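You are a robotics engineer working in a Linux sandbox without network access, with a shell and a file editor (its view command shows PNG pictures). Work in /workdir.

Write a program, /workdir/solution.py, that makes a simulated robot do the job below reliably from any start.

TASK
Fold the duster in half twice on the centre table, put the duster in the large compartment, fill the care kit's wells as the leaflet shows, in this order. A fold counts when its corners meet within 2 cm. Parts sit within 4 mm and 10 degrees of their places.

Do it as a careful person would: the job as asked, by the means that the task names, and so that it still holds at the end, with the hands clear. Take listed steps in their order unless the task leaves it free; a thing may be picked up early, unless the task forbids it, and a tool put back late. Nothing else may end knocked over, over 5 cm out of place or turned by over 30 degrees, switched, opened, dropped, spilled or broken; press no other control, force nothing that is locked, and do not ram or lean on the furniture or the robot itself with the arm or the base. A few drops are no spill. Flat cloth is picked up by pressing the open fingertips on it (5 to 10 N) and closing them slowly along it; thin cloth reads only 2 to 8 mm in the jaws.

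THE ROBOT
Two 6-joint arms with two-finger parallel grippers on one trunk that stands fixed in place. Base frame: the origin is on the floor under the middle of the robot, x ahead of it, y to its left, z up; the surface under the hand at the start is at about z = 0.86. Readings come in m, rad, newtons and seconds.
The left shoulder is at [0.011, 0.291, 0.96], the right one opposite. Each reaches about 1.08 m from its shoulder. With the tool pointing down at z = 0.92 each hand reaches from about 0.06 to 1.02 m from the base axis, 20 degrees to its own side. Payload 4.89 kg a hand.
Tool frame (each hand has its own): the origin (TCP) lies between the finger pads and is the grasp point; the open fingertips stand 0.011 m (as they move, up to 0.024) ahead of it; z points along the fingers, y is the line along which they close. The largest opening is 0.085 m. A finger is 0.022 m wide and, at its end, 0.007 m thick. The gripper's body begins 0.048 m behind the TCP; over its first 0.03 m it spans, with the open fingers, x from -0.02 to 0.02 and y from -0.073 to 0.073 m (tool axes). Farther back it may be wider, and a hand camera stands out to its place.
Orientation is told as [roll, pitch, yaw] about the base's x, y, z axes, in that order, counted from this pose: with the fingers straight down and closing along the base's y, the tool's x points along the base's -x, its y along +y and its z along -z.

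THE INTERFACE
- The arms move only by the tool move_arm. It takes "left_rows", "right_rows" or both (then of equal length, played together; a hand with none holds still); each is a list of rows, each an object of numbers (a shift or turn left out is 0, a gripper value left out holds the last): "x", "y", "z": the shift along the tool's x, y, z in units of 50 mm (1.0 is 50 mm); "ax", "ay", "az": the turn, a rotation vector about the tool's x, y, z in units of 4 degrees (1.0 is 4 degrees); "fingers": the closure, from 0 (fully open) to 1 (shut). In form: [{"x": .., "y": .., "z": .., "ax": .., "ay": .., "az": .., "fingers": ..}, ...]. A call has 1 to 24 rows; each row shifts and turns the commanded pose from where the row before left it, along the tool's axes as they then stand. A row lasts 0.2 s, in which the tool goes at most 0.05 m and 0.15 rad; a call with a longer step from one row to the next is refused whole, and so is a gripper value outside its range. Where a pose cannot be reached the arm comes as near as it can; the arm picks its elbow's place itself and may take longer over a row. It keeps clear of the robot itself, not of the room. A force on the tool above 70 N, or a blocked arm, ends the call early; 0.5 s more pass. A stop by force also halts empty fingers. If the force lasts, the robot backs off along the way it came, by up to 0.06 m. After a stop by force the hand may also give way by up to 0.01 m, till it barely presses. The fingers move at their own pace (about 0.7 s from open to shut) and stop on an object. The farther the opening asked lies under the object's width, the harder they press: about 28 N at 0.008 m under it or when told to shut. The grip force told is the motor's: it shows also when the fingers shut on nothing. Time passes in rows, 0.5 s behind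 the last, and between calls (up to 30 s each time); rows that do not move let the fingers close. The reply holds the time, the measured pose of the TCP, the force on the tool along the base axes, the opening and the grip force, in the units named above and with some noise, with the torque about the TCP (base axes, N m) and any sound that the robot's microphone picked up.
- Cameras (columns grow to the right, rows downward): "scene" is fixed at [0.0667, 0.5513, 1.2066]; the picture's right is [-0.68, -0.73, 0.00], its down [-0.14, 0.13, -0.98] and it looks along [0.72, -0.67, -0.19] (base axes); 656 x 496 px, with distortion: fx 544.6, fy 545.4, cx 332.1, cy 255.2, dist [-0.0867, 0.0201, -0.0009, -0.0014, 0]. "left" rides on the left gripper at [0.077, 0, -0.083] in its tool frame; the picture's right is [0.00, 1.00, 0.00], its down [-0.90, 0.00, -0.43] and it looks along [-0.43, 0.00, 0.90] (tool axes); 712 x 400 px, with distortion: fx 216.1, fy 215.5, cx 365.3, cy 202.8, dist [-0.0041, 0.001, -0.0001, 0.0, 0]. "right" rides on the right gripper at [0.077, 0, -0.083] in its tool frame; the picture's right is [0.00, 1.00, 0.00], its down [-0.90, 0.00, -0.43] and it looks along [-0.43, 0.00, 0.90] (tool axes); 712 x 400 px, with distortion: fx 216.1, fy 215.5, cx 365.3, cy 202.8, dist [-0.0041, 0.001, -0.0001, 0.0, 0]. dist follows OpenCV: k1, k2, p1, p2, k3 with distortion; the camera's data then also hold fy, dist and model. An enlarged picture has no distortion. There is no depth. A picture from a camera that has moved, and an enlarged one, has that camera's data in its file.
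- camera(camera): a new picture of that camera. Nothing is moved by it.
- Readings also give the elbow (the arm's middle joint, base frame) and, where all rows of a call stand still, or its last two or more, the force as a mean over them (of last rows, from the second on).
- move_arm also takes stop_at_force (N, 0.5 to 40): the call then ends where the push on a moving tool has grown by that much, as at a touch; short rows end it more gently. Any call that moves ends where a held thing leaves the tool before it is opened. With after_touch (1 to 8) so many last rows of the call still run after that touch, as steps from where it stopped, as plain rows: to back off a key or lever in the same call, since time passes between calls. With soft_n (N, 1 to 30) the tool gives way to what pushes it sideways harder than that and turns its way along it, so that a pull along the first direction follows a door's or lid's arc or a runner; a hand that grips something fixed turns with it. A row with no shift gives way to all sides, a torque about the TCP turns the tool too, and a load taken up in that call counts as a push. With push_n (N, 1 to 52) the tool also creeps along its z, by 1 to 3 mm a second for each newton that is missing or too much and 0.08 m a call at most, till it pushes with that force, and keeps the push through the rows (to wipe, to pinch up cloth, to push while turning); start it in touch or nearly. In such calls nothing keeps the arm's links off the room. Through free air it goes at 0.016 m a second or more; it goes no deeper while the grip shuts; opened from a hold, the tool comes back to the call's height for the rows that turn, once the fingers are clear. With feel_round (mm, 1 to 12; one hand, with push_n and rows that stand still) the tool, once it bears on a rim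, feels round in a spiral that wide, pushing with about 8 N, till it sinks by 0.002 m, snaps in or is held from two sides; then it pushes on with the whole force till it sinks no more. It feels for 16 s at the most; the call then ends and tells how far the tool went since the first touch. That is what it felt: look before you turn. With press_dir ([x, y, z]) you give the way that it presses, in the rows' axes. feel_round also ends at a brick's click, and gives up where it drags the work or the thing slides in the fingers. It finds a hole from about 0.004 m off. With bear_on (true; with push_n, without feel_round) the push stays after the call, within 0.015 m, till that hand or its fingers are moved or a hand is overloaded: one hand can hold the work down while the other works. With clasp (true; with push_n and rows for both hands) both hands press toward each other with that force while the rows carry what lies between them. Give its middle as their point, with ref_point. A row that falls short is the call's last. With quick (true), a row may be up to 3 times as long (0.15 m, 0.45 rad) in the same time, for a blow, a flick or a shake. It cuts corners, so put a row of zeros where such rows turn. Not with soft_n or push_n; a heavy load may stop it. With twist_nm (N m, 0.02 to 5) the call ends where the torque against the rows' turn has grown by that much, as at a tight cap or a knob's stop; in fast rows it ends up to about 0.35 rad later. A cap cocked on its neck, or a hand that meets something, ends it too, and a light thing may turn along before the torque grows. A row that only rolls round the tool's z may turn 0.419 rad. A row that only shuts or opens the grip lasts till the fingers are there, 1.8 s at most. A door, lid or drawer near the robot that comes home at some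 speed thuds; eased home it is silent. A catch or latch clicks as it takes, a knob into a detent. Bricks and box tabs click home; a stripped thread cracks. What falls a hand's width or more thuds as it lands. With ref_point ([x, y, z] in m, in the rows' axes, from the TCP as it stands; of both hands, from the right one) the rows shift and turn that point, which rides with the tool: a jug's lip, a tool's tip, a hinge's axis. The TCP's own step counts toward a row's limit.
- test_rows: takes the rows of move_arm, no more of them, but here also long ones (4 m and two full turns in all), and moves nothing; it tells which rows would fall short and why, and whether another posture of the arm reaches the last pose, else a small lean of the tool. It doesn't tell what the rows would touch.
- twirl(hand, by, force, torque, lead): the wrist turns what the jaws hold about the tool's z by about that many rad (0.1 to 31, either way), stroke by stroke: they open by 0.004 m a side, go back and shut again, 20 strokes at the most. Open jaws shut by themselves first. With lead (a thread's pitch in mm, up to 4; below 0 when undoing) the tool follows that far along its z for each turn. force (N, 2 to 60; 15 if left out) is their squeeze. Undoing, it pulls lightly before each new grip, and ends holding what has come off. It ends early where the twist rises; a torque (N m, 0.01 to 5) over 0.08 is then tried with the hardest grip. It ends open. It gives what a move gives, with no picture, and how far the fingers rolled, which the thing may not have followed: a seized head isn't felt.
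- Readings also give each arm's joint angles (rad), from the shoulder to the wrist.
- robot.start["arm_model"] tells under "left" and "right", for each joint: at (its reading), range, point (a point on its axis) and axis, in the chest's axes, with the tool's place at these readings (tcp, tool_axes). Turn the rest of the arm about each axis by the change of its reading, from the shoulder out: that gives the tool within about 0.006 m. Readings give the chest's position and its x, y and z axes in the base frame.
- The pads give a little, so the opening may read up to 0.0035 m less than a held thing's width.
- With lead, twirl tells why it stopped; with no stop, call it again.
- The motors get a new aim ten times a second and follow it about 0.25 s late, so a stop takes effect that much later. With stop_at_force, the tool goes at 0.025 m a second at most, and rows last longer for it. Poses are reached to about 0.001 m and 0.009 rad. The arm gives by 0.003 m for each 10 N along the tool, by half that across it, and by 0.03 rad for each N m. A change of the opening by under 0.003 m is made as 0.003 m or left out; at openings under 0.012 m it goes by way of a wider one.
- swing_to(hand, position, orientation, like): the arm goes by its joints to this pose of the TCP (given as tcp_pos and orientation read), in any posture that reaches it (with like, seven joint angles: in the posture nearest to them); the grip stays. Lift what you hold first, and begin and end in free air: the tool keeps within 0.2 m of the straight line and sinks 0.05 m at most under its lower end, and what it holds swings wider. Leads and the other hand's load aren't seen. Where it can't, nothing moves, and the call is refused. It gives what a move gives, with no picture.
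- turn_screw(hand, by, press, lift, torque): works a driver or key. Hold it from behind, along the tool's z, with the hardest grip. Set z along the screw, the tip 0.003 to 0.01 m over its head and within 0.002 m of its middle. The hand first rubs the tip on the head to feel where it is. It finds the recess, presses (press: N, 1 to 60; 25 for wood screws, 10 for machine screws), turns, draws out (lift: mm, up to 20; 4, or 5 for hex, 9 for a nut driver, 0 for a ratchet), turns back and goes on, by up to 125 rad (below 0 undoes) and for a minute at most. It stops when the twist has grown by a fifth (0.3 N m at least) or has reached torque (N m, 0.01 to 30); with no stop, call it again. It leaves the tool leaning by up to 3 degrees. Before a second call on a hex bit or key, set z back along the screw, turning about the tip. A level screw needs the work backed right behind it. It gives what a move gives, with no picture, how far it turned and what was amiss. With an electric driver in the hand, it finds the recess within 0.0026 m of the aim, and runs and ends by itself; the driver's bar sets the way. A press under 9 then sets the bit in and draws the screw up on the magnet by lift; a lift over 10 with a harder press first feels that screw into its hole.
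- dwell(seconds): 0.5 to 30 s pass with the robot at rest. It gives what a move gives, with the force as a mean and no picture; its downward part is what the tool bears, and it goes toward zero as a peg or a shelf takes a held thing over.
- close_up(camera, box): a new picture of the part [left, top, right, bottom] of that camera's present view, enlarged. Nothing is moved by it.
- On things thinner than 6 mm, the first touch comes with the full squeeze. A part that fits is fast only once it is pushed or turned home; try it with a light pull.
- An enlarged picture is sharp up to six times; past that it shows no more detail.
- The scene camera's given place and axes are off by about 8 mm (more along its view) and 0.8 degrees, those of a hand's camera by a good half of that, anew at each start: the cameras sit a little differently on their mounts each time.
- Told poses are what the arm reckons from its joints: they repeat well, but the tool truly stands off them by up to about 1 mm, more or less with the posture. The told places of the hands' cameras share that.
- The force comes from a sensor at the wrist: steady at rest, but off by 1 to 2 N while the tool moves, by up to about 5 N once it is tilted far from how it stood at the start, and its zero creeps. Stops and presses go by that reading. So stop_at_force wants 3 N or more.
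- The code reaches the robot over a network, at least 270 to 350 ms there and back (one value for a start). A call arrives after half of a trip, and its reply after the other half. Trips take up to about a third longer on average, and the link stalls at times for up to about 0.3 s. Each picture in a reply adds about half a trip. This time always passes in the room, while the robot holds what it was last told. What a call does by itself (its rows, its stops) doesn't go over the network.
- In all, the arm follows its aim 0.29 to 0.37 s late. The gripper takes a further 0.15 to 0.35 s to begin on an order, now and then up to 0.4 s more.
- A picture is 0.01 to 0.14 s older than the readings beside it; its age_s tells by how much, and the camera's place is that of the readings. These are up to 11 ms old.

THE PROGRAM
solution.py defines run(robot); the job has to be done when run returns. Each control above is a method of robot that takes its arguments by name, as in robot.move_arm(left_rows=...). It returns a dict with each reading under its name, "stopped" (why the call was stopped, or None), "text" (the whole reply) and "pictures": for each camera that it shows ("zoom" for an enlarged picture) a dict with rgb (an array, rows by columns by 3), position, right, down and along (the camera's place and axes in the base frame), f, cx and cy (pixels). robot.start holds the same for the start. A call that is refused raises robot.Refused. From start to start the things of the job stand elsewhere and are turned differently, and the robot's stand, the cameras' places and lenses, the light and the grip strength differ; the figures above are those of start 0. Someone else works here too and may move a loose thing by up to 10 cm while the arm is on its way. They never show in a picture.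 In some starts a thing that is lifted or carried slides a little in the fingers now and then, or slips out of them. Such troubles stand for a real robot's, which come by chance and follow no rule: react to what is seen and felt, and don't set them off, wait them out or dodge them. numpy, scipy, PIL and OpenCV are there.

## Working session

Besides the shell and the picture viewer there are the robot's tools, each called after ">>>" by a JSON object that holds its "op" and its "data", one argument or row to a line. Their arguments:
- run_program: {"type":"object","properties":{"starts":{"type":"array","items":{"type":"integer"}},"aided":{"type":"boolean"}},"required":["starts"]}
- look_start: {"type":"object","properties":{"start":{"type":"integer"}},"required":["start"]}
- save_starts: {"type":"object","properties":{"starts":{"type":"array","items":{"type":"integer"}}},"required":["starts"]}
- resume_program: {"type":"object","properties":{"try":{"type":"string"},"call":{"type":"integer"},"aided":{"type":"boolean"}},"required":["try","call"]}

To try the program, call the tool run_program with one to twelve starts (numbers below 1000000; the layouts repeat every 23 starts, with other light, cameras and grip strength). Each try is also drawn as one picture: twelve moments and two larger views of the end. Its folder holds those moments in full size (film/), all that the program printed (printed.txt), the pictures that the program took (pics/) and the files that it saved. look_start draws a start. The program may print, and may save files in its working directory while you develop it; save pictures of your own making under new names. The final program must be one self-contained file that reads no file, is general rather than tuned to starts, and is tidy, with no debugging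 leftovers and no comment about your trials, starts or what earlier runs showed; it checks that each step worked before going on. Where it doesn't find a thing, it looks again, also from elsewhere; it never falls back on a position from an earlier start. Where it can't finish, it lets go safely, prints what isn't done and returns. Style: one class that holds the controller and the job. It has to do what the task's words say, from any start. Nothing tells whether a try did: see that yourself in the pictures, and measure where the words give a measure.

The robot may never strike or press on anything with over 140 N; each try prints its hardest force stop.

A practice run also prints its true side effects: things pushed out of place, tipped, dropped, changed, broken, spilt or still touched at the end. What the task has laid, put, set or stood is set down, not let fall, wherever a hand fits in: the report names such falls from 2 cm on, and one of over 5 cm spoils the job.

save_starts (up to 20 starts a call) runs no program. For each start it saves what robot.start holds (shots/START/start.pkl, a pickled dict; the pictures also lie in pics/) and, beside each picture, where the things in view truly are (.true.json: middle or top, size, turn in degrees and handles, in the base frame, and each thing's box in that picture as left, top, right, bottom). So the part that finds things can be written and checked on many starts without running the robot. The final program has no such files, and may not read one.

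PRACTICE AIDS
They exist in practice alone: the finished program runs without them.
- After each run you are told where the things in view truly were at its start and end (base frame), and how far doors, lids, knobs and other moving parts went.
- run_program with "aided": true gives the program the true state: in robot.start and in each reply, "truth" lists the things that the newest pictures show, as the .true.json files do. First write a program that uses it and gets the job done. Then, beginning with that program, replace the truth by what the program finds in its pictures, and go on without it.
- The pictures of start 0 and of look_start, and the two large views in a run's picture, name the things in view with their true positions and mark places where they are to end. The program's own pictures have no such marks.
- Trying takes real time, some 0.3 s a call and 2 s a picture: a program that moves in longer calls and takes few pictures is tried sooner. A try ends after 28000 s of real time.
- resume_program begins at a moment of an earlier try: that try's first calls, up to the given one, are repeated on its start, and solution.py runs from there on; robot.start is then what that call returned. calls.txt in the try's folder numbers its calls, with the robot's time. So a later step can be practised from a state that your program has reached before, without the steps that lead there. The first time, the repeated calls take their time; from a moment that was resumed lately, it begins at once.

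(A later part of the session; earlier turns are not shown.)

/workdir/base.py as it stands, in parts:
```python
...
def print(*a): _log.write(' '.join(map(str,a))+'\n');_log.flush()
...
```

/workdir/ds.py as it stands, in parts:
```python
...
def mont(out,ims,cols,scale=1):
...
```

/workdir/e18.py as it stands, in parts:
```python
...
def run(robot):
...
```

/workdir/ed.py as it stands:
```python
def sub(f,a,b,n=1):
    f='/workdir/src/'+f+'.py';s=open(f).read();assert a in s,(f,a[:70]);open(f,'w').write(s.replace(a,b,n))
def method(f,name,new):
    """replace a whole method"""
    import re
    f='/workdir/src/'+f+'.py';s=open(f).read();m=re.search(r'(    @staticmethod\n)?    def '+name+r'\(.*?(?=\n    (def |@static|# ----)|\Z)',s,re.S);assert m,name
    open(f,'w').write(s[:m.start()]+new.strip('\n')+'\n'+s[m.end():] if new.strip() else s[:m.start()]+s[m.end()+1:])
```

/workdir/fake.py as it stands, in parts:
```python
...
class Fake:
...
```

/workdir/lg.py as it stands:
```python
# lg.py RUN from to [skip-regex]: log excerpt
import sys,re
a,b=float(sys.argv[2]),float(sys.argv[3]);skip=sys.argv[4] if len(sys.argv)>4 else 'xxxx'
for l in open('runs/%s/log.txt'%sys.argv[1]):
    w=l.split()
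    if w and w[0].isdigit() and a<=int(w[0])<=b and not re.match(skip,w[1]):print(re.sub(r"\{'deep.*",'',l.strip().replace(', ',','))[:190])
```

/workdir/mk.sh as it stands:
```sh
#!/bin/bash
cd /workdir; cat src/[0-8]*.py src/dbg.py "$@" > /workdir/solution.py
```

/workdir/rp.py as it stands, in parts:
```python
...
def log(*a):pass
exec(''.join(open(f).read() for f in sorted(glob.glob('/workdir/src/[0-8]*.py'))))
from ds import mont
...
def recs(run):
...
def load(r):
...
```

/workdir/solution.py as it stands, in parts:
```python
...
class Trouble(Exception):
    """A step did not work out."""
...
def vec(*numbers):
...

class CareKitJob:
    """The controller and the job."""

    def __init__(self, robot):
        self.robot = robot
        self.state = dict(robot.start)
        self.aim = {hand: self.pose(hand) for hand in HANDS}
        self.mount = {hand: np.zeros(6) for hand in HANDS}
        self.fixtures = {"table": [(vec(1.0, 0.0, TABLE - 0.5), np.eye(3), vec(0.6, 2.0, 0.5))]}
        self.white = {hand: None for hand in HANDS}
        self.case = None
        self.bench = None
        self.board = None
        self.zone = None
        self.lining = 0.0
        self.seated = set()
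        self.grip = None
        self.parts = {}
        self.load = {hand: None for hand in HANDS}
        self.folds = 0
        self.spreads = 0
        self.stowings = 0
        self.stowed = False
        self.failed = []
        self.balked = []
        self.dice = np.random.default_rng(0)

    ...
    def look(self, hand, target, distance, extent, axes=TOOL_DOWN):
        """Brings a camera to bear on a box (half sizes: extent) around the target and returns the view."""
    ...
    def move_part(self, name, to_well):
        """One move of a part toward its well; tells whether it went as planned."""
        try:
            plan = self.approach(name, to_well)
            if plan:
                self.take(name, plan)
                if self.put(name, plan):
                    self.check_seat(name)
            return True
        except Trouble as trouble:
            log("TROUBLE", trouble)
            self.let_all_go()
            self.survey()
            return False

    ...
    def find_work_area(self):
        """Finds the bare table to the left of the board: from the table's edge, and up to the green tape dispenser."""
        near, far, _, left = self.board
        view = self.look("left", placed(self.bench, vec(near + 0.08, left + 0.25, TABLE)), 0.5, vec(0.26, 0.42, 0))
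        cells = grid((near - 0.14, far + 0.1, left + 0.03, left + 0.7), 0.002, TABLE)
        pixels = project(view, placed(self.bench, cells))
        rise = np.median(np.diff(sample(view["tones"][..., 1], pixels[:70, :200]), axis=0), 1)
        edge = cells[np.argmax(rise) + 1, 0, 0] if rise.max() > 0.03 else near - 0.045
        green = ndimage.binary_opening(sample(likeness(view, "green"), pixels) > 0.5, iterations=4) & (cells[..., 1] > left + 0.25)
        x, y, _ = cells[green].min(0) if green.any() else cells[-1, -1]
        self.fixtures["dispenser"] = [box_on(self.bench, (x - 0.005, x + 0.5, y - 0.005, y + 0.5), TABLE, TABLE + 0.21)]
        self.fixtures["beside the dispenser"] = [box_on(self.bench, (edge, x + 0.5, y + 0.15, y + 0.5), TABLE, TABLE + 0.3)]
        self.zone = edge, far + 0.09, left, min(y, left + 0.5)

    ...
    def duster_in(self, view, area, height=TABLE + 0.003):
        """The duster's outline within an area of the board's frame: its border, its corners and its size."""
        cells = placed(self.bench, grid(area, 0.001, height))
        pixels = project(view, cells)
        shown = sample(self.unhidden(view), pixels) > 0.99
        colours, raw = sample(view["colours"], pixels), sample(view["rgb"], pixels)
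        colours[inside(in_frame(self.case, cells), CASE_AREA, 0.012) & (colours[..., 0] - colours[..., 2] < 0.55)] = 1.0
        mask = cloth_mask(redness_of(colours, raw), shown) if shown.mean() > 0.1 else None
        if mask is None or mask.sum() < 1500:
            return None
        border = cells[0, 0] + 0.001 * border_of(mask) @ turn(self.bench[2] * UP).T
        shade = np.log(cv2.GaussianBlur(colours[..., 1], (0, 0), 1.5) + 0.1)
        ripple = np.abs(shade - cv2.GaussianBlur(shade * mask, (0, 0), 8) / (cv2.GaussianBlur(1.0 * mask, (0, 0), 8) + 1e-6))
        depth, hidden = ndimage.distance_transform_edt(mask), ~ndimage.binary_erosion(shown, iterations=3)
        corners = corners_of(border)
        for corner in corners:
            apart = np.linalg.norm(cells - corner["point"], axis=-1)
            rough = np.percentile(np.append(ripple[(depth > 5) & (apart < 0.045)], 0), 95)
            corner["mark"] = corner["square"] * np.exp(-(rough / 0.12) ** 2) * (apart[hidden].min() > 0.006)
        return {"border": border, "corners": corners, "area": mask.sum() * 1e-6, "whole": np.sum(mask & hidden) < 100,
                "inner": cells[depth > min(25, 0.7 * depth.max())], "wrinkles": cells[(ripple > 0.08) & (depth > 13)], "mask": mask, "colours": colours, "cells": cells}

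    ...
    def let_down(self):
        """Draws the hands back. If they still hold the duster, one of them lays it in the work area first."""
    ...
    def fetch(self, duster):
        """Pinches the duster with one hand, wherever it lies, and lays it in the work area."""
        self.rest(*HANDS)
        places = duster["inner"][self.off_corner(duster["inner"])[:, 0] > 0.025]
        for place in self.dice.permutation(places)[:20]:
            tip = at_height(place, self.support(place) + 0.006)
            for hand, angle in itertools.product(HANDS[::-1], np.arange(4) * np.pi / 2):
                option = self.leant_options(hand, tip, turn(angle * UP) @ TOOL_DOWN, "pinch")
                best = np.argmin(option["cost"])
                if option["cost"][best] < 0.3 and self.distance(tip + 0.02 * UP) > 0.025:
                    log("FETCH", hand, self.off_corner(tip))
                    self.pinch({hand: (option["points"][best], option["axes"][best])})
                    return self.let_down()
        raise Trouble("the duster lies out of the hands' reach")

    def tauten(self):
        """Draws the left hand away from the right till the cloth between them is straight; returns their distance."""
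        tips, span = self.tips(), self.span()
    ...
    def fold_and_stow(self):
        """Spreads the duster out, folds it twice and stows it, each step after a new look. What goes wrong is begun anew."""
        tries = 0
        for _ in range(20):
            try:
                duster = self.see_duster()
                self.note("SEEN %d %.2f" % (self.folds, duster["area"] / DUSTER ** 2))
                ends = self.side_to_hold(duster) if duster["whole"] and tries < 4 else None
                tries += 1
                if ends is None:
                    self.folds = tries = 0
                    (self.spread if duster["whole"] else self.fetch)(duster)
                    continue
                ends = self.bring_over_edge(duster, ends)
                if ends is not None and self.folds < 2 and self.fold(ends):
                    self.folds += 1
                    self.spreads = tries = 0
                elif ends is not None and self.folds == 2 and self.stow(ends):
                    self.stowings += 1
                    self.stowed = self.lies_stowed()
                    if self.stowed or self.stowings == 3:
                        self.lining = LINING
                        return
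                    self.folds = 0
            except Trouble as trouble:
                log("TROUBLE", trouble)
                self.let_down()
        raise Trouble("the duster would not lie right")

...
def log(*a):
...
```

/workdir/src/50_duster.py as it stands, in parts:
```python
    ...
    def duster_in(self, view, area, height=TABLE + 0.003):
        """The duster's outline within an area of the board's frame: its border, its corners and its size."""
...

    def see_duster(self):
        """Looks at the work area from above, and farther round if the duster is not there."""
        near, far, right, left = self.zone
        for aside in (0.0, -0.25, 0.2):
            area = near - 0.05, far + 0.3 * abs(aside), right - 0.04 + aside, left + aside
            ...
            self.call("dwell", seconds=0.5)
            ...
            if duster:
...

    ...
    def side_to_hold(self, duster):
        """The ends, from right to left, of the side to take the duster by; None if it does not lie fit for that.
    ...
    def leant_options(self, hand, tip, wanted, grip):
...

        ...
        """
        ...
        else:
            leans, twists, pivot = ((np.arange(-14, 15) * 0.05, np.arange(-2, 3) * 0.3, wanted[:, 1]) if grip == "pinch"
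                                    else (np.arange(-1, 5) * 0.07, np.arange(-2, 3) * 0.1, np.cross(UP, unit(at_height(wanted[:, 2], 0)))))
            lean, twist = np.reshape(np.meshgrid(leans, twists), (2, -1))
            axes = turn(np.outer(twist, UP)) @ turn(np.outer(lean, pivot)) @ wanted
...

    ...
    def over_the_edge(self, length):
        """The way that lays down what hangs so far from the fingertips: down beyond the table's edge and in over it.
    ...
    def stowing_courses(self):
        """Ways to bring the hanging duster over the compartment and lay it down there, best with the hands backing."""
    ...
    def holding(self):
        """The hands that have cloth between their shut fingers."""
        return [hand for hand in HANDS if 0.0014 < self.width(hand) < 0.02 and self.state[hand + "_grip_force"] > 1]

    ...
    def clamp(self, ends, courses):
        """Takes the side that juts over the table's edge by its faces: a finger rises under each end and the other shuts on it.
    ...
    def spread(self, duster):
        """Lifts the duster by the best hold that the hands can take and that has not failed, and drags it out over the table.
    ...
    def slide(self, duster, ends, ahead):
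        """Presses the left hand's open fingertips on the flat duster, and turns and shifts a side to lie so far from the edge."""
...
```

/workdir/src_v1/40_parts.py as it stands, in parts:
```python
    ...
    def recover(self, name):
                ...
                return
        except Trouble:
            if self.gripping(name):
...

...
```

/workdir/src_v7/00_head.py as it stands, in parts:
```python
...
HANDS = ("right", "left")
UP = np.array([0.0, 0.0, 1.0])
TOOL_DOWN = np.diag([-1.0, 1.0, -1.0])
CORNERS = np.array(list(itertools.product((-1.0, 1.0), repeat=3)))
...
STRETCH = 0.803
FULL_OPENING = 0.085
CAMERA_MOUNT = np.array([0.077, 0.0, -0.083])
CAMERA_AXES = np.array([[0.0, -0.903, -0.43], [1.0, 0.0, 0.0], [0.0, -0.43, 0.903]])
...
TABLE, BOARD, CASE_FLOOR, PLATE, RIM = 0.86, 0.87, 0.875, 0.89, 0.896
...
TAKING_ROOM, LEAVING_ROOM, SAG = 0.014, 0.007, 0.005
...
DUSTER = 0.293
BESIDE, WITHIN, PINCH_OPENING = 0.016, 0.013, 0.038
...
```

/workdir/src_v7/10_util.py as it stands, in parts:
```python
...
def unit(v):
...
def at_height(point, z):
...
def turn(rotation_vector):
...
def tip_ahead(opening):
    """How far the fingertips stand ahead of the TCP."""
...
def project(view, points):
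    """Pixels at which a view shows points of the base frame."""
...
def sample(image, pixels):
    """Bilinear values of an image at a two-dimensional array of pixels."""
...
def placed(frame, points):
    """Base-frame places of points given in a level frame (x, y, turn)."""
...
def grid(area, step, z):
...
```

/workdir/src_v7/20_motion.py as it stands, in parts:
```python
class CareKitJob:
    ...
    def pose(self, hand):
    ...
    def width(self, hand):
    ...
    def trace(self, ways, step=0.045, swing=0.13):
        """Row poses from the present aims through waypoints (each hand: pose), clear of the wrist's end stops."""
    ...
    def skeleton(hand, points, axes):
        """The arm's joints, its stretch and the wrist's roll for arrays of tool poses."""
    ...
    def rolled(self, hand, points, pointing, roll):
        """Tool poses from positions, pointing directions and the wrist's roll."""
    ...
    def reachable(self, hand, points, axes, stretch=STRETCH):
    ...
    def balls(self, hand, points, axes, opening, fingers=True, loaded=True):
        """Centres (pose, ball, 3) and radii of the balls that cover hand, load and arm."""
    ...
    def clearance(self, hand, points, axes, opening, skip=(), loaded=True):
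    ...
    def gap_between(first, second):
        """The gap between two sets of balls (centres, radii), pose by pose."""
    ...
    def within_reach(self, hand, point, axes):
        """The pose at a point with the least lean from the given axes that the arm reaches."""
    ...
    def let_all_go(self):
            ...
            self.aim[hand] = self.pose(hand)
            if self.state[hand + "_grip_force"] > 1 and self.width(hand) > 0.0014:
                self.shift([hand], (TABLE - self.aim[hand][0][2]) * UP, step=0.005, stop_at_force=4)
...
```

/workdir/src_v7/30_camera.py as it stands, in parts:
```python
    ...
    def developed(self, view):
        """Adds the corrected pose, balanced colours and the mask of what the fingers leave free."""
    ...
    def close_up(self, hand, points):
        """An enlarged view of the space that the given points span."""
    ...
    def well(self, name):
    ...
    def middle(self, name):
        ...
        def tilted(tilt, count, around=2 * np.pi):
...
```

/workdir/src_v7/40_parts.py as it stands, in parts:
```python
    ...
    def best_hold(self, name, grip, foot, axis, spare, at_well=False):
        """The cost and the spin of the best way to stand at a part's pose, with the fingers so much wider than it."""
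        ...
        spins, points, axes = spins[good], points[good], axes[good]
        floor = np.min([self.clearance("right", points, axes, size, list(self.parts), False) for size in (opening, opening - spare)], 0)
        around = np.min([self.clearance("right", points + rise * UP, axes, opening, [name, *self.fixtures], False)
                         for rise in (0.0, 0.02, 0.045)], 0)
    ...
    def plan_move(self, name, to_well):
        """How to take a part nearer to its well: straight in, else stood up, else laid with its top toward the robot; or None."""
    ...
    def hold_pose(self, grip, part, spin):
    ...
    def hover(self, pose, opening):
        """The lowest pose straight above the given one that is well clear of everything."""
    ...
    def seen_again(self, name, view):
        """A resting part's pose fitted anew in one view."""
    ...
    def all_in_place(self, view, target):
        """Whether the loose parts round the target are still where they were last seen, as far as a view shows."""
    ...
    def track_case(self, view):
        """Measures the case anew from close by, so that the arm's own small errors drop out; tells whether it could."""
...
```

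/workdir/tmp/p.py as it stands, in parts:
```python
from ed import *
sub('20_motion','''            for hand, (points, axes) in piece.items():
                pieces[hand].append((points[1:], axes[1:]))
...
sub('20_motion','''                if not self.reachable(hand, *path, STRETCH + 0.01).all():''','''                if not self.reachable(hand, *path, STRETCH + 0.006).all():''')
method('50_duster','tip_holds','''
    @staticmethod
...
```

View /workdir/v/a.png

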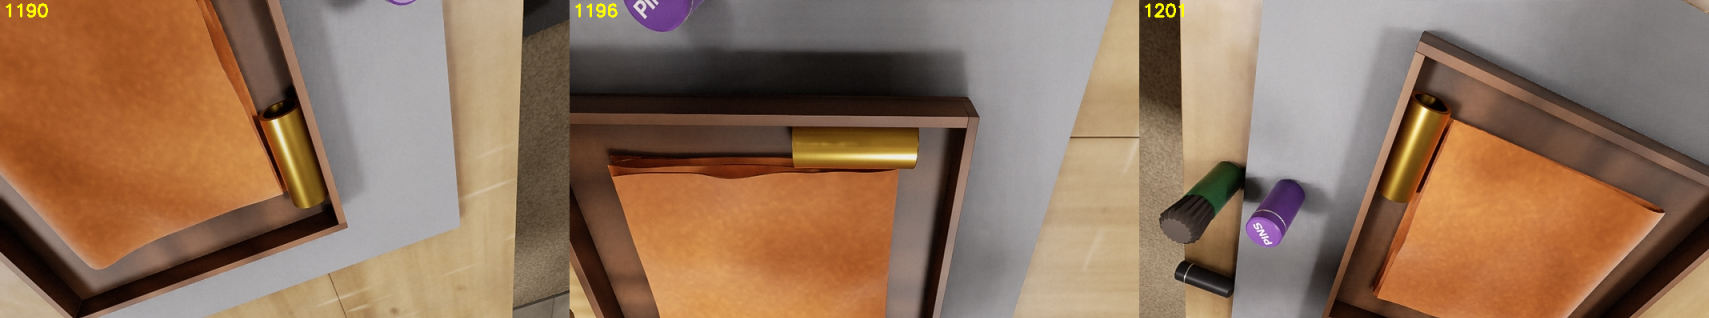

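```bash
cd /workdir; cat > tmp/a.py <<'E'
from ed import *
sub('40_parts','''    floor = np.min([self.clearance("right", points, axes, size, list(self.parts), False) for size in (opening, opening - spare)], 0)''','''    floor = np.min([self.clearance("right", points, axes, size, list(self.parts), False)
                        for size in np.linspace(opening - spare, opening, 4)], 0)''')
sub('50_duster','''0.0014 < self.width(hand) < 0.02''','''EMPTY < self.width(hand) < 0.02''')
sub('20_motion','''self.width(hand) > 0.0014''','''self.width(hand) > EMPTY''')
sub('00_head','''FULL_OPENING = 0.085
''','''FULL_OPENING, EMPTY = 0.085, 0.0007
''')
E
PYTHONPATH=.:$PYTHONPATH python3 tmp/a.py; grep -B4 -E "^ *327 STOP" runs/033_start1019/log.txt | cut -c1-200; grep -l "other arm" runs/0[23]*/log.txt; cat > tmp/b.py <<'E'
from rp import *
r=[r for r in recs('033_start1019') if 'see_duster' in r['by'] and r['t']<325][-1]
j,v=load(r);near,far,right,left=j.zone;d=j.duster_in(v,(near-.05,far,right-.04,left))
def report(poses,tag):
    B=[j.balls(h,poses[h][0][None],poses[h][1][None],0.04,fingers=False) for h in HANDS]
    (a,ra),(b,rb)=B;G=np.linalg.norm(a[0][:,None]-b[0],axis=-1)-ra[:,None]-rb
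    o=np.argsort(G,axis=None)[:4];print(tag,[(int(i),int(k),int(G[i,k]*1000)) for i,k in zip(*np.unravel_index(o,G.shape))],[np.round(poses[h][1][:,2],2).tolist() for h in HANDS],[round(float(j.skeleton(h,poses[h][0][None],poses[h][1][None])['roll'][0]),2) for h in HANDS],len(ra))
def pinch(poses):
    report(poses,'pinch');j.aim={h:(p+.02*UP,a) for h,(p,a) in poses.items()};j.pose=lambda h:j.aim[h]
def move(ways,step,*a,**k):
    P=j.trace(ways,step)
    for i in range(len(P['left'][0])):report({h:(P[h][0][i],P[h][1][i]) for h in HANDS},'row%d'%(i+1))
    raise SystemExit
j.pinch=pinch;j.move=move;j.spread(d)
E
PYTHONPATH=.:$PYTHONPATH python3 tmp/b.py
```

```text
 279 pinched 0.26 (172,79,1) (231,221,14) (152,217,1) (44,210,3) | tips (152,103,20) (102,239,22) w [2.3, 2.3] 27/28
 308 SEEN 0 0.40 0.38 (274,20,6) (100,124,1) (157,100,9) (194,262,14) | tips (-201,-411,284) (121,219,376) w [84.6, 84.6] 0/0
 308 SPREAD edge False 0.149 1.9 (-1, -1) c1:20 c0:37 span 211 [[119.4, 130.4], [308.3, 35.5]]
 325 pinched 0.35 (293,16,5) (106,127,17) (163,104,36) (198,265,13) | tips (131,128,20) (318,27,19) w [2.0, 1.6] 27/28
 327 STOP None ['right hand out of reach, approached as far as the arm can: row 4 (row 4: the arm would meet the other arm; short by 0.012 m and 0.052 rad)'] [(0.765, 1.05), (0.789, 0.3)]
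runs/033_start1019/log.txt
pinch [(29, 39, 19), (25, 32, 22), (29, 38, 23), (26, 32, 26)] [[0.43, -0.07, -0.9], [0.28, -0.27, -0.92]] [0.75, 0.57] 50
row1 [(25, 32, 21), (29, 39, 22), (25, 33, 25), (20, 32, 25)] [[0.45, -0.05, -0.89], [0.3, -0.24, -0.92]] [0.86, 0.47] 50
row2 [(25, 32, 20), (25, 33, 23), (20, 32, 24), (26, 32, 24)] [[0.46, -0.02, -0.89], [0.32, -0.22, -0.92]] [0.96, 0.38] 50
row3 [(25, 32, 19), (25, 33, 22), (20, 32, 23), (26, 32, 24)] [[0.48, -0.0, -0.88], [0.34, -0.19, -0.92]] [1.06, 0.28] 50
row4 [(25, 32, 19), (25, 33, 22), (20, 32, 23), (26, 32, 24)] [[0.48, -0.0, -0.88], [0.34, -0.19, -0.92]] [1.06, 0.28] 50
row5 [(25, 32, 19), (25, 33, 22), (20, 32, 23), (26, 32, 24)] [[0.48, -0.0, -0.88], [0.34, -0.19, -0.92]] [1.06, 0.28] 50
row6 [(25, 32, 19), (25, 33, 22), (20, 32, 23), (26, 32, 24)] [[0.48, -0.0, -0.88], [0.34, -0.19, -0.92]] [1.06, 0.28] 50
row7 [(25, 32, 0), (26, 32, 5), (24, 32, 6), (20, 32, 16)] [[0.42, 0.09, -0.91], [0.34, -0.29, -0.9]] [1.05, 0.28] 50
row8 [(25, 32, -3), (24, 32, 0), (26, 32, 5), (25, 31, 21)] [[0.35, 0.17, -0.92], [0.34, -0.38, -0.86]] [1.04, 0.29] 50
row9 [(24, 32, 8), (25, 32, 10), (11, 32, 17), (19, 32, 19)] [[0.27, 0.26, -0.93], [0.33, -0.47, -0.82]] [1.03, 0.29] 50
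row10 [(15, 32, 14), (11, 32, 18), (24, 32, 26), (19, 32, 28)] [[0.19, 0.34, -0.92], [0.32, -0.56, -0.76]] [1.02, 0.29] 50
```

```bash
cd /workdir; cat > tmp/b.py <<'E'
from rp import *
import multiprocessing as mp
def one(run):
    for r in recs(run):
        if 'find_work_area' in r['by']:
            j,view=load(r);near, far, _, left = j.board
            cells = grid((near - 0.14, far + 0.1, left + 0.03, left + 0.7), 0.002, TABLE)
            pixels = project(view, placed(j.bench, cells))
            rise = np.median(np.diff(sample(view["tones"][..., 1], pixels[:70, :200]), axis=0), 1)
            return int(rise.max()*1000),int((cells[np.argmax(rise)+1,0,0]-near)*1000),run[9:]
with mp.Pool(2) as P:R=P.map(one,sorted(p.split('/')[1] for p in glob.glob('runs/0[23][3789]_start*/views.pkl')))
R=sorted(filter(None,R));print(len(R),R[:12],R[-2:],min(r[1] for r in R),max(r[1] for r in R))
E
PYTHONPATH=.:$PYTHONPATH python3 tmp/b.py; python3 t23.py 033 2>&1 | tail -12; grep -hE "regain|REGRIP|ROOM|moved\?" runs/033_*/log.txt | cut -c1-130
```

```text
48 [(17, -135, '66'), (78, -55, '59'), (91, -43, '1025'), (91, -43, '67'), (94, -47, '48'), (102, -41, '51'), (106, -43, '54'), (112, -45, '1041'), (115, -37, '61'), (117, -47, '50'), (117, -47, '55'), (118, -43, '72')] [(204, -43, '58'), (210, -47, '1036')] -135 -35
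003 []
007 []
012 ['guitar slide 1337-1363 [52, -2, 3]']
015 []
019 []
024 []
025 ['fret oil bottle 623-644 [25, 103, 0]', 'wax pot 623-644 [13, -1, 0]', 'care kit case 623-644 [14, 97, 0]']
036 []
041 []
047 []
056 []
t72 ['fret oil bottle 681-713 [-4, 2, 0]', 'care kit case 681-713 [-4, 2, 0]']
1221 ROOM slide True [1.0, -0.01, 0.0] [0.0, 0.0, -1.0]
1337 ROOM slide True [1.0, -0.014, 0.0] [0.0, 0.0, -1.0]
 644 REGRIP polish inf
 644 regain 0.926 [0.014, 0.098, 0.083]
```

```bash
cd /workdir; python3 lg.py 033_start72 675 725; cat > tmp/b.py <<'E'
from rp import *
ims=[]
for run in ('027_start66','029_start66','027_start59'):
    for r in recs(run):
        if 'find_work_area' in r['by']:
            j,view=load(r);near, far, _, left = j.board
            cells = grid((near - 0.14, far + 0.1, left + 0.03, left + 0.7), 0.002, TABLE)
            pixels = project(view, placed(j.bench, cells))
            rise = np.median(np.diff(sample(view["tones"][..., 1], pixels[:70, :200]), axis=0), 1);print(run,(rise*1000).astype(int).tolist()[35:60])
            ims.append(sample(view['rgb'],pixels));break
mont('a',ims,3,1.2)
E
PYTHONPATH=.:$PYTHONPATH python3 tmp/b.py
```

```text
682 sight 0.969 [0.194,-0.344]
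682 inhand polish err [1.7,-1.7,0.3] tilt 0/0
687 lower [0.2,0.1,12.2] [1.8,-1.0,-0.9]
706 feel [-4.9,2.4,0.0]
707 lower [-5.0,2.5,0.2] [1.8,-1.5,0.6]
714 sight 0.993 [-4.5,2.4]
714 sits polish 1 0.716 0.0 [0.292,0.224,-0.0]
716 approach slide True 0.182 lean 0.0 True 0.518 0.002 err [1.8,-0.4,0.0] tilt 0/0
027_start66 [-2, -2, -1, 1, 2, 6, 6, 4, 1, -1, -2, -2, 0, -3, -4, 0, -1, -1, -1, -3, -6, -3, -1, -1, -3]
029_start66 [-4, 0, -3, -1, -8, -2, 3, -1, 0, 1, 85, 161, 7, -2, -3, -4, -5, -4, 0, 6, 8, 4, 3, 2, 3]
027_start59 [0, 0, 1, 0, 5, 69, 78, 51, 3, -4, -6, -5, -4, 0, 4, 5, 3, 0, 0, 0, -2, -4, -6, -4, -4]
```

View /workdir/v/a.png

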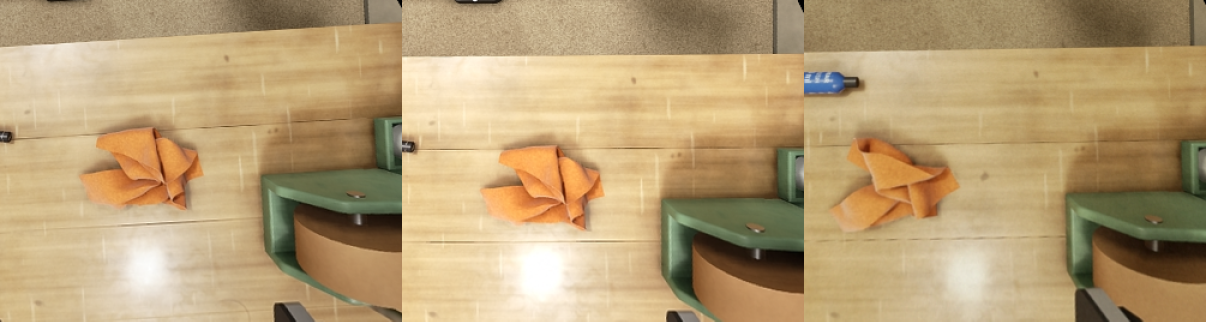

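```bash
cd /workdir; cat > tmp/a.py <<'E'
from ed import *
sub('50_duster','''        view = self.look("left", placed(self.bench, vec(near + 0.08, left + 0.25, TABLE)), 0.5, vec(0.26, 0.42, 0))
        cells = grid((near - 0.14, far + 0.1, left + 0.03, left + 0.7), 0.002, TABLE)
        pixels = project(view, placed(self.bench, cells))
        rise = np.median(np.diff(sample(view["tones"][..., 1], pixels[:70, :200]), axis=0), 1)
        edge = cells[np.argmax(rise) + 1, 0, 0] if rise.max() > 0.03 else near - 0.045
''','''        cells = grid((near - 0.14, far + 0.1, left + 0.03, left + 0.7), 0.002, TABLE)
        for ahead, aside in ((0.08, 0.25), (0.04, 0.2), (0.12, 0.3)):
            view = self.look("left", placed(self.bench, vec(near + ahead, left + aside, TABLE)), 0.5, vec(0.26, 0.42, 0))
            pixels = project(view, placed(self.bench, cells))
            rise = np.median(np.diff(sample(view["tones"][..., 1], pixels[:70, :200]), axis=0), 1)
            if rise.max() > 0.025:
                break
        else:
            raise Trouble("the table's edge was not found")
        edge = cells[np.argmax(rise) + 1, 0, 0]
''')
sub('50_duster','''        tries = 0
        for _ in range(20):''','''        tries = troubles = 0
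        for _ in range(20):''')
sub('50_duster','''                self.let_down()
        raise Trouble("the duster would not lie right")''','''                self.let_down()
                troubles += 1
                if troubles > 5:
                    raise
        raise Trouble("the duster would not lie right")''')
E
PYTHONPATH=.:$PYTHONPATH python3 tmp/a.py; cat > fin.py <<'E'
# builds the final solution.py from src without the logging
import glob,re,ast,sys
s=''.join(open(f).read() for f in sorted(glob.glob('/workdir/src/[0-8]*.py')))
s=''.join(l for l in s.splitlines(True) if not re.match(r'\s*(log|self\.note)\(',l))
s=s.replace(', "mask": mask, "colours": colours, "cells": cells}','}').replace('except Trouble as trouble:','except Trouble:')
s=s.replace('\n\nclass CareKitJob','\n\n\nclass CareKitJob').replace('\n\n\n\nclass','\n\n\nclass')
s=re.sub(r'(?<!\n)\n(    # ---- )',r'\n\n\1',s)
s=re.sub(r'(?<!\n)\n(def |class )',r'\n\n\n\1',s)
s=re.sub(r'(?<!\n)\n\n(def |class )',r'\n\n\n\1',s)
open(sys.argv[1] if sys.argv[1:] else '/workdir/solution.py','w').write(s)
T=ast.parse(s);names=[n.id for n in ast.walk(T) if isinstance(n,ast.Name) and isinstance(n.ctx,ast.Load)]+[n.attr for n in ast.walk(T) if isinstance(n,ast.Attribute) and isinstance(n.ctx,ast.Load)]
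for n in ast.walk(T):
    if isinstance(n,ast.FunctionDef):
        if n.name not in names and n.name not in('run','__init__'):print('unused def',n.name)
        loads={m.id for m in ast.walk(n) if isinstance(m,ast.Name) and isinstance(m.ctx,ast.Load)}
        for m in ast.walk(n):
            if isinstance(m,ast.Name) and isinstance(m.ctx,ast.Store) and m.id not in loads and m.id!='_':print('unused local',n.name,m.id)
            if isinstance(m,ast.arg) and m.arg not in loads and m.arg!='self':print('unused arg',n.name,m.arg)
for n in T.body:
    if isinstance(n,ast.Assign):
        for m in ast.walk(n):
            if isinstance(m,ast.Name) and isinstance(m.ctx,ast.Store) and m.id not in names:print('unused const',m.id)
defs={n.name for n in ast.walk(T) if isinstance(n,ast.FunctionDef)}|{n.attr for n in ast.walk(T) if isinstance(n,ast.Attribute) and isinstance(n.ctx,ast.Store)}
print('undefined self.:',{n.attr for n in ast.walk(T) if isinstance(n,ast.Attribute) and isinstance(n.value,ast.Name) and n.value.id=='self'}-defs)
print('attrs never read:',{n.attr for n in ast.walk(T) if isinstance(n,ast.Attribute) and isinstance(n.ctx,ast.Store)}-set(names))
L=s.splitlines();print(len(L),'lines; longest',max(map(len,L)),'over 130:',sum(len(l)>130 for l in L),'over 120:',sum(len(l)>120 for l in L),re.findall(r'\b(?:log|truth|open)\(',s.replace('np.log(','')))
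E
python3 fin.py tmp/final.py; awk 'length>130{print FNR": "$0}' tmp/final.py
```

```text
undefined self.: set()
attrs never read: set()
2070 lines; longest 142 over 130: 32 over 120: 113 []
312:         (a, back, wavy), (b, on, wavier) = (line_through(stretch_of(border, index + 6 * way, index + 36 * way)) for way in (-1, 1))
328:     return 4 + np.argmax(points[:count] @ unit(points[count // 2]) - np.abs(np.cross(points[:count], unit(points[3 * count // 4]))[:, 2]))
792:         fits = [self.fit_case(views, self.case, np.zeros(6), (*np.geomspace(reach, 0.001, 6), 0.001), play) for reach in (0.008, 0.014, 0.02)]
924:             return np.concatenate([np.sum((project(shifted[index], centre + local @ turned.T) - edges) * normals, -1) / scales[index]
983:         postures = [([UP] + tilted(0.38, 4 if half < radius else 0), half, 700), (tilted(np.pi / 2, 10 * ends, np.pi * ends), radius, 700)]
985:             postures += [(tilted(tilt, 14), body / 2 * np.cos(tilt) + radius * np.sin(tilt) - 0.005, 300) for tilt in (0.4, 0.8, 1.2)]
997:             apart = all(np.linalg.norm(part["foot"] - other["foot"] + half * (part["axis"] - other["axis"])) > 0.02 for other in rivals)
1058:         views = [self.look("right", self.plate_middle() + 0.02 * UP, 0.28, vec(0.13, 0.1, 0.02), turn(vec(roll, 0.1, 0)) @ TOOL_DOWN)
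1063:             shifts = [self.fit_part(name, views, self.well(name), UP, freedom(UP))["foot"] - self.well(name) for name in self.seated]
1114:                     options.append((cost + (2 * lean if lean < 0.6 else abs(lean - (0.8 if lean < 1 else 1.57))), lean, foot, axis))
1193:                     taking, spin = (0.0, 0.0) if self.grip else self.best_hold(name, grip, part["foot"], part["axis"], TAKING_ROOM)
1215:         return self.within_reach("right", points[min(len(free) - np.argmin(free[::-1]), len(free) - 1) if not free.all() else 0], pose[1])
1224:             if name not in self.seated | {target} and known["mark"] > 0 and np.linalg.norm(self.middle(name) - self.middle(target)) < 0.16:
1231:         """Gets a lying part away from what keeps the fingers off its sides: lifted by its ends if the jaws span them, else rolled."""
1237:         aside = max((way * unit(np.cross(axis, UP)) for way in (-1, 1)), key=lambda aside: self.distance(line + 0.025 * aside, [name]).min())
1240:         tip = foot + (length / 2 * axis + 0.004 * aside - 0.002 * UP if spanned else body / 2 * axis - 0.007 * aside + (radius - 0.005) * UP)
1405:                 sighted = self.track_case(self.close_up("right", plan["foot"] + vec(-0.01, 0, 0.015) + vec(0.06, 0.08, 0) * CORNERS))
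1491:         green = ndimage.binary_opening(sample(likeness(view, "green"), pixels) > 0.5, iterations=4) & (cells[..., 1] > left + 0.25)
1576:                 worth = 0.001 * count * (corner["mark"] + (end["mark"] if end else 0.0)) ** 0.5 * np.clip(extent / DUSTER, 0.88, 1) ** 6
1577:                 holds.append({"points": np.array([first, last]), "slack": False, "length": DUSTER - WITHIN - 0.015, "worth": worth})
1662:                                     else (np.arange(-1, 5) * 0.07, np.arange(-2, 3) * 0.1, np.cross(UP, unit(at_height(wanted[:, 2], 0)))))
1686:         cost = np.add.outer(*[option["cost"] + (0.3 * np.sum((option["axes"][..., 2] - before[hand][1][:, 2]) ** 2, -1) if before else 0)
1691:             apart = self.gap_between(*[(option["centres"][picks], option["radii"]) for option, picks in zip(options, pairs)]) > 0.016
1694:                 return {hand: (option["points"][pick], option["axes"][pick]) for hand, option, pick in zip(HANDS, options, best)}, cost[best]
1702:             poses, cost = self.both(tips, lean, facing, "shut" if index else grip, limit=min((limit - total) / weight, 1.4 if index else 1.0))
1750:                 path = [(middle + vec(-0.04, 0.22, STOW_PATH[0][1]), 0.0)] + [(middle + s * away + h * UP, lean) for s, h, lean in STOW_PATH]
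1790:         self.travel({hand: self.within_reach(hand, point + 0.06 * UP, axes) for hand, (point, axes) in poses.items()}, PINCH_OPENING)
1791:         if self.move([{hand: (point - back * axes[:, 2], axes) for hand, (point, axes) in poses.items()} for back in (0.025, 0.008)], 0.02):
1805:         return {hand: (point + by + (tip_ahead(0) - tip_ahead(opening)) * axes[:, 2] + np.sign(axes[2, 1]) * opening / 2 * axes[:, 1], axes)
1911:         corners = np.column_stack([0 * shares + near, np.interp(shares, [0, 1], [border[:, 1].min(), goal[1] + reach[-1, 1]]), 0 * shares])
1916:         if not self.reachable("left", points, axes).all() or self.clearance("left", points + 0.01 * UP, axes, FULL_OPENING).min() < 0.005:
2059:         for step in (self.learn_case, self.learn_work_area, self.survey, self.clear_work_area, self.fold_and_stow, self.fill_wells):
```

```bash
cd /workdir; cp -r src src_v8; cat > tmp/a.py <<'E'
import glob
def R(a,b):
    hits=[f for f in glob.glob('src/[0-8]*.py') if a in open(f).read()]
    assert len(hits)==1 and open(hits[0]).read().count(a)==1,(a,hits)
    s=open(hits[0]).read();open(hits[0],'w').write(s.replace(a,b))
def W(a,b,n):R(a+' '+b,a+'\n'+' '*n+b)
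W('index + 36 * way))','for way in (-1, 1))',44)
R('''    return 4 + np.argmax(points[:count] @ unit(points[count // 2]) - np.abs(np.cross(points[:count], unit(points[3 * count // 4]))[:, 2]))''',
'''    aside = np.abs(np.cross(points[:count], unit(points[3 * count // 4]))[:, 2])
    return 4 + np.argmax(points[:count] @ unit(points[count // 2]) - aside)''')
W('0.001), play)','for reach in (0.008, 0.014, 0.02)]',16)
R(''' - edges) * normals, -1) / scales[index]
                                   for index''',''' - edges) * normals, -1)
                                   / scales[index] for index''')
W('half, 700),','(tilted(np.pi / 2',20)
W('- 0.005, 300)','for tilt in',25)
W('other["axis"])) > 0.02','for other in rivals)',24)
W('vec(0.13, 0.1, 0.02),','turn(vec(roll, 0.1, 0)) @ TOOL_DOWN)\n                 for roll in (0.4, -0.4)]',27)
R('TOOL_DOWN)\n                 for roll in (0.4, -0.4)]','TOOL_DOWN) for roll in (0.4, -0.4)]')
W('["foot"] - self.well(name)','for name in self.seated]',22)
R('''                    options.append((cost + (2 * lean if lean < 0.6 else abs(lean - (0.8 if lean < 1 else 1.57))), lean, foot, axis))''',
'''                    cost += 2 * lean if lean < 0.6 else abs(lean - (0.8 if lean < 1 else 1.57))
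                    options.append((cost, lean, foot, axis))''')
R('''taking, spin = (0.0, 0.0) if self.grip else self.best_hold(name, grip, part["foot"], part["axis"], TAKING_ROOM)''',
'''taking, spin = ((0.0, 0.0) if self.grip
                                    else self.best_hold(name, grip, part["foot"], part["axis"], TAKING_ROOM))''')
R('''        return self.within_reach("right", points[min(len(free) - np.argmin(free[::-1]), len(free) - 1) if not free.all() else 0], pose[1])''',
'''        lowest = 0 if free.all() else min(len(free) - np.argmin(free[::-1]), len(free) - 1)
        return self.within_reach("right", points[lowest], pose[1])''')
R('''            if name not in self.seated | {target} and known["mark"] > 0 and np.linalg.norm(self.middle(name) - self.middle(target)) < 0.16:''',
'''            near = np.linalg.norm(self.middle(name) - self.middle(target)) < 0.16
            if near and name not in self.seated | {target} and known["mark"] > 0:''')
R('''Gets a lying part away from what keeps the fingers off its sides: lifted by its ends if the jaws span them, else rolled.''','''Moves a lying part whose sides the fingers cannot get at: by its ends if the jaws span them, else by rolling.''')
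W('for way in (-1, 1)),','key=lambda aside',20)
W('- 0.002 * UP if spanned','else body / 2',22)
R('''                sighted = self.track_case(self.close_up("right", plan["foot"] + vec(-0.01, 0, 0.015) + vec(0.06, 0.08, 0) * CORNERS))''',
'''                view = self.close_up("right", plan["foot"] + vec(-0.01, 0, 0.015) + vec(0.06, 0.08, 0) * CORNERS)
                sighted = self.track_case(view)''')
R('iterations=4) & (cells[..., 1] > left + 0.25)','iterations=4)\n        green &= cells[..., 1] > left + 0.25')
R('''0.0)) ** 0.5 * np.clip(extent / DUSTER, 0.88, 1) ** 6''','''0.0)) ** 0.5
                worth *= np.clip(extent / DUSTER, 0.88, 1) ** 6''')
W('"slack": False, "length": DUSTER - WITHIN - 0.015,','"worth": worth})',30)
R('''            leans, twists, pivot = ((np.arange(-14, 15) * 0.05, np.arange(-2, 3) * 0.3, wanted[:, 1]) if grip == "pinch"
                                    else (np.arange(-1, 5) * 0.07, np.arange(-2, 3) * 0.1, np.cross(UP, unit(at_height(wanted[:, 2], 0)))))
''','''            level = np.cross(UP, unit(at_height(wanted[:, 2], 0)))
            leans, twists, pivot = ((np.arange(-14, 15) * 0.05, np.arange(-2, 3) * 0.3, wanted[:, 1]) if grip == "pinch"
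                                    else (np.arange(-1, 5) * 0.07, np.arange(-2, 3) * 0.1, level))
''')
R('''        cost = np.add.outer(*[option["cost"] + (0.3 * np.sum((option["axes"][..., 2] - before[hand][1][:, 2]) ** 2, -1) if before else 0)
                              for hand, option in zip(HANDS, options)])
''','''        for hand, option in zip(HANDS, options) if before else ():
            option["cost"] += 0.3 * np.sum((option["axes"][..., 2] - before[hand][1][:, 2]) ** 2, -1)
        cost = np.add.outer(*[option["cost"] for option in options])
''')
R('''            apart = self.gap_between(*[(option["centres"][picks], option["radii"]) for option, picks in zip(options, pairs)]) > 0.016''',
'''            balls = [(option["centres"][picks], option["radii"]) for option, picks in zip(options, pairs)]
            apart = self.gap_between(*balls) > 0.016''')
R('''                return {hand: (option["points"][pick], option["axes"][pick]) for hand, option, pick in zip(HANDS, options, best)}, cost[best]''',
'''                poses = [(option["points"][pick], option["axes"][pick]) for option, pick in zip(options, best)]
                return dict(zip(HANDS, poses)), cost[best]''')
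W('"shut" if index else grip,','limit=min(',36)
R('''STOW_PATH[0][1]), 0.0)] + [(middle''','''STOW_PATH[0][1]), 0.0)]
                path += [(middle''')
W('for hand, (point, axes) in poses.items()},','PINCH_OPENING)',20)
W('for hand, (point, axes) in poses.items()}','for back in (0.025, 0.008)]',22)
R('''        return {hand: (point + by + (tip_ahead(0) - tip_ahead(opening)) * axes[:, 2] + np.sign(axes[2, 1]) * opening / 2 * axes[:, 1], axes)''',
'''        shorter = tip_ahead(0) - tip_ahead(opening)
        return {hand: (point + by + shorter * axes[:, 2] + np.sign(axes[2, 1]) * opening / 2 * axes[:, 1], axes)''')
R('''        corners = np.column_stack([0 * shares + near, np.interp(shares, [0, 1], [border[:, 1].min(), goal[1] + reach[-1, 1]]), 0 * shares])''',
'''        aside = np.interp(shares, [0, 1], [border[:, 1].min(), goal[1] + reach[-1, 1]])
        corners = np.column_stack([0 * shares + near, aside, 0 * shares])''')
R('''        if not self.reachable("left", points, axes).all() or self.clearance("left", points + 0.01 * UP, axes, FULL_OPENING).min() < 0.005:''',
'''        clear = self.clearance("left", points + 0.01 * UP, axes, FULL_OPENING) >= 0.005
        if not (clear & self.reachable("left", points, axes)).all():''')
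W('self.clear_work_area,','self.fold_and_stow, self.fill_wells):',21)
E
python3 tmp/a.py; python3 fin.py tmp/final.py; awk 'length>130{print FNR": "$0}' tmp/final.py; cat > tmp/b.py <<'E'
# same plans from the old and the new source
import sys,glob,pickle,numpy as np,cv2
sys.path.insert(0,'/workdir');import fake
from rp import recs
def env(text):
    g={'log':lambda *a:0,'__name__':'x'};exec(text,g);C=g['CareKitJob'];C.err=C.note=C.cloth_err=C.side_err=lambda *a:'';return g
A=env(''.join(open(f).read() for f in sorted(glob.glob('src_v8/[0-8]*.py'))));B=env(open('tmp/final.py').read())
class Stop(Exception):pass
def trial(g,r,what):
    F=fake.Fake(0);j=g['CareKitJob'](F);j.__dict__.update(pickle.loads(pickle.dumps(r['job'])));j.state=dict(r['state']);v=dict(r['view']);v['rgb']=cv2.imdecode(v.pop('png'),1);v=j.developed(v);out=[]
    def play(paths,opening=None,**o):
        for h,(p,a) in paths.items():
            out.extend([p.ravel(),a.ravel()]);j.aim[h]=p[-1],a[-1]
        if len(out)>24:raise Stop
    j.play=play;j.pose=lambda h:j.aim[h];j.holding=lambda:list(g['HANDS']);j.width=lambda h:.002
    try:what(j,v,out,g)
    except (Stop,g['Trouble']) as e:out.append([len(str(e))])
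    return np.concatenate(out+[[0]])
def cloth(j,v,out,g):
    near,far,right,left=j.zone;d=j.duster_in(v,(near-.05,far,right-.04,left));e=j.side_to_hold(d)
    if e is None:j.spread(d)
    else:j.slide(d,e,-.023);j.clamp(e,list(j.stowing_courses()) if j.folds==2 else [(0.0,j.over_the_edge(.27))])
def part(j,v,out,g):
    for n in list(j.parts)[:8:3]:
        if n not in j.seated:
            p=j.plan_move(n,True);out.append([j.all_in_place(v,n),j.seen_again(n,v)['mark']])
            if p:out.append([p['cost'],p['spin'],*j.hover(j.hold_pose(p['grip'],j.parts[n],p['spin']),.085)[0]])
n=0
for r in recs('033_start1041'):
    w=cloth if 'see_duster' in r['by'] and 'bring_over_edge' not in r['by'] else part if r['by'][1:2]==['approach'] and n%3==0 else None;n+=1
    if w:a,b=trial(A,r,w),trial(B,r,w);print(w.__name__,len(a),len(a)==len(b) and np.abs(a-b).max()<1e-9,end='; ')
E
PYTHONPATH=.:$PYTHONPATH python3 tmp/b.py
```

```text
undefined self.: set()
attrs never read: set()
2099 lines; longest 130 over 130: 0 over 120: 82 []
cloth 1274 True; cloth 1466 True; cloth 1345 True; cloth 566 True; cloth 1249 True; 
```

```bash
cd /workdir; sed -i "s/r\['by'\]\[1:2\]==\['approach'\] and n%3==0/'approach' in r['by'] and n%5==0/" tmp/b.py; PYTHONPATH=.:$PYTHONPATH python3 tmp/b.py; python3 fin.py; cp solution.py final_v1.py; grep -nE "^\s*#|trial|start [0-9]|debug|TODO" solution.py | cut -c1-150; tail -52 solution.py
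```

```text
part 22 True; part 22 True; cloth 1274 True; cloth 1466 True; cloth 1345 True; cloth 566 True; cloth 1249 True; part 22 True; part 22 True; part 15 True; part 15 True; part 8 True; part 8 True; part 8 True; undefined self.: set()
attrs never read: set()
2099 lines; longest 130 over 130: 0 over 120: 82 []
16:# Arms and grippers (m).
26:# Heights (m), and rectangles (near, far, right, left) measured from the middle of the case.
34:# The leaflet's parts in its order: the well's place in the case, the cylinders (radius, from, to, colour)
35:# that make up the part, and whether a lid's seam marks its top.
55:# The duster's side, and where it is pinched: how far beside a corner, how far within the hem and from what opening.
59:# To be clamped, a side juts over the table's edge and keeps a margin from the board; the fingers take it inset from its ends.
63:# How far cloth lags behind sliding fingers, how much farther than it jutted out a hem lands, what a crease adds
64:# to a folded duster's size, by how much that size may be off, and its thickness.
67:# The fingertips' way (ahead, up, lean) to lay the folded duster in the compartment, from the middle of its floor.
70:# Ranges of hue (degrees), saturation and brightness, with the grey board as white, and the step in tone
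71:# to be expected at a thing's edge; the most telling colours first.
89:# Besides a step's own trouble, what is raised where a picture shows nothing to work on.
383:    # ---- readings and plain motion ----
462:    # ---- arm model and clearances ----
580:    # ---- planned motion ----
648:    # ---- cameras ----
716:    # ---- finding the case ----
858:    # ---- finding the parts ----
1103:    # ---- handling the parts ----
1490:    # ---- seeing the duster ----
1668:    # ---- planning for two hands on the duster ----
1777:    # ---- handling the duster ----
2056:    # ---- the job ----
                    self.folds = 0
            except Trouble:
                self.let_down()
                troubles += 1
                if troubles > 5:
                    raise
        raise Trouble("the duster would not lie right")

    # ---- the job ----

    def learn_case(self):
        self.rest("left")
        self.find_case()
        self.rest("right")

    def learn_work_area(self):
        self.find_work_area()
        self.adjust_left_camera()
        self.measure_edge()
        self.rest("left")

    def withdraw(self):
        self.rest(*HANDS)

    def persist(self, step):
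        """Does a step, and takes it up again with free hands if it breaks off; tells whether it came to its end."""
        for _ in range(3):
            try:
                step()
                return True
            except MISHAPS as mishap:
                print("Broken off:", mishap)
                with contextlib.suppress(*MISHAPS):
                    self.let_all_go()
                    self.withdraw()
        return False

    def work(self):
        """Does the steps in their order, as far as they go, and prints what is not done."""
        for step in (self.learn_case, self.learn_work_area, self.survey, self.clear_work_area,
                     self.fold_and_stow, self.fill_wells):
            if not self.persist(step):
                break
        self.persist(self.withdraw)
        undone = ["the duster is not folded twice"] if self.folds < 2 else []
        undone += [] if self.stowed else ["the duster is not seen lying folded in the large compartment"]
        undone += [f"the {name} is not in its well" for name in PARTS if name not in self.seated]
        print("Not done: " + "; ".join(undone) + "." if undone else "Done.")


def run(robot):
    CareKitJob(robot).work()
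```

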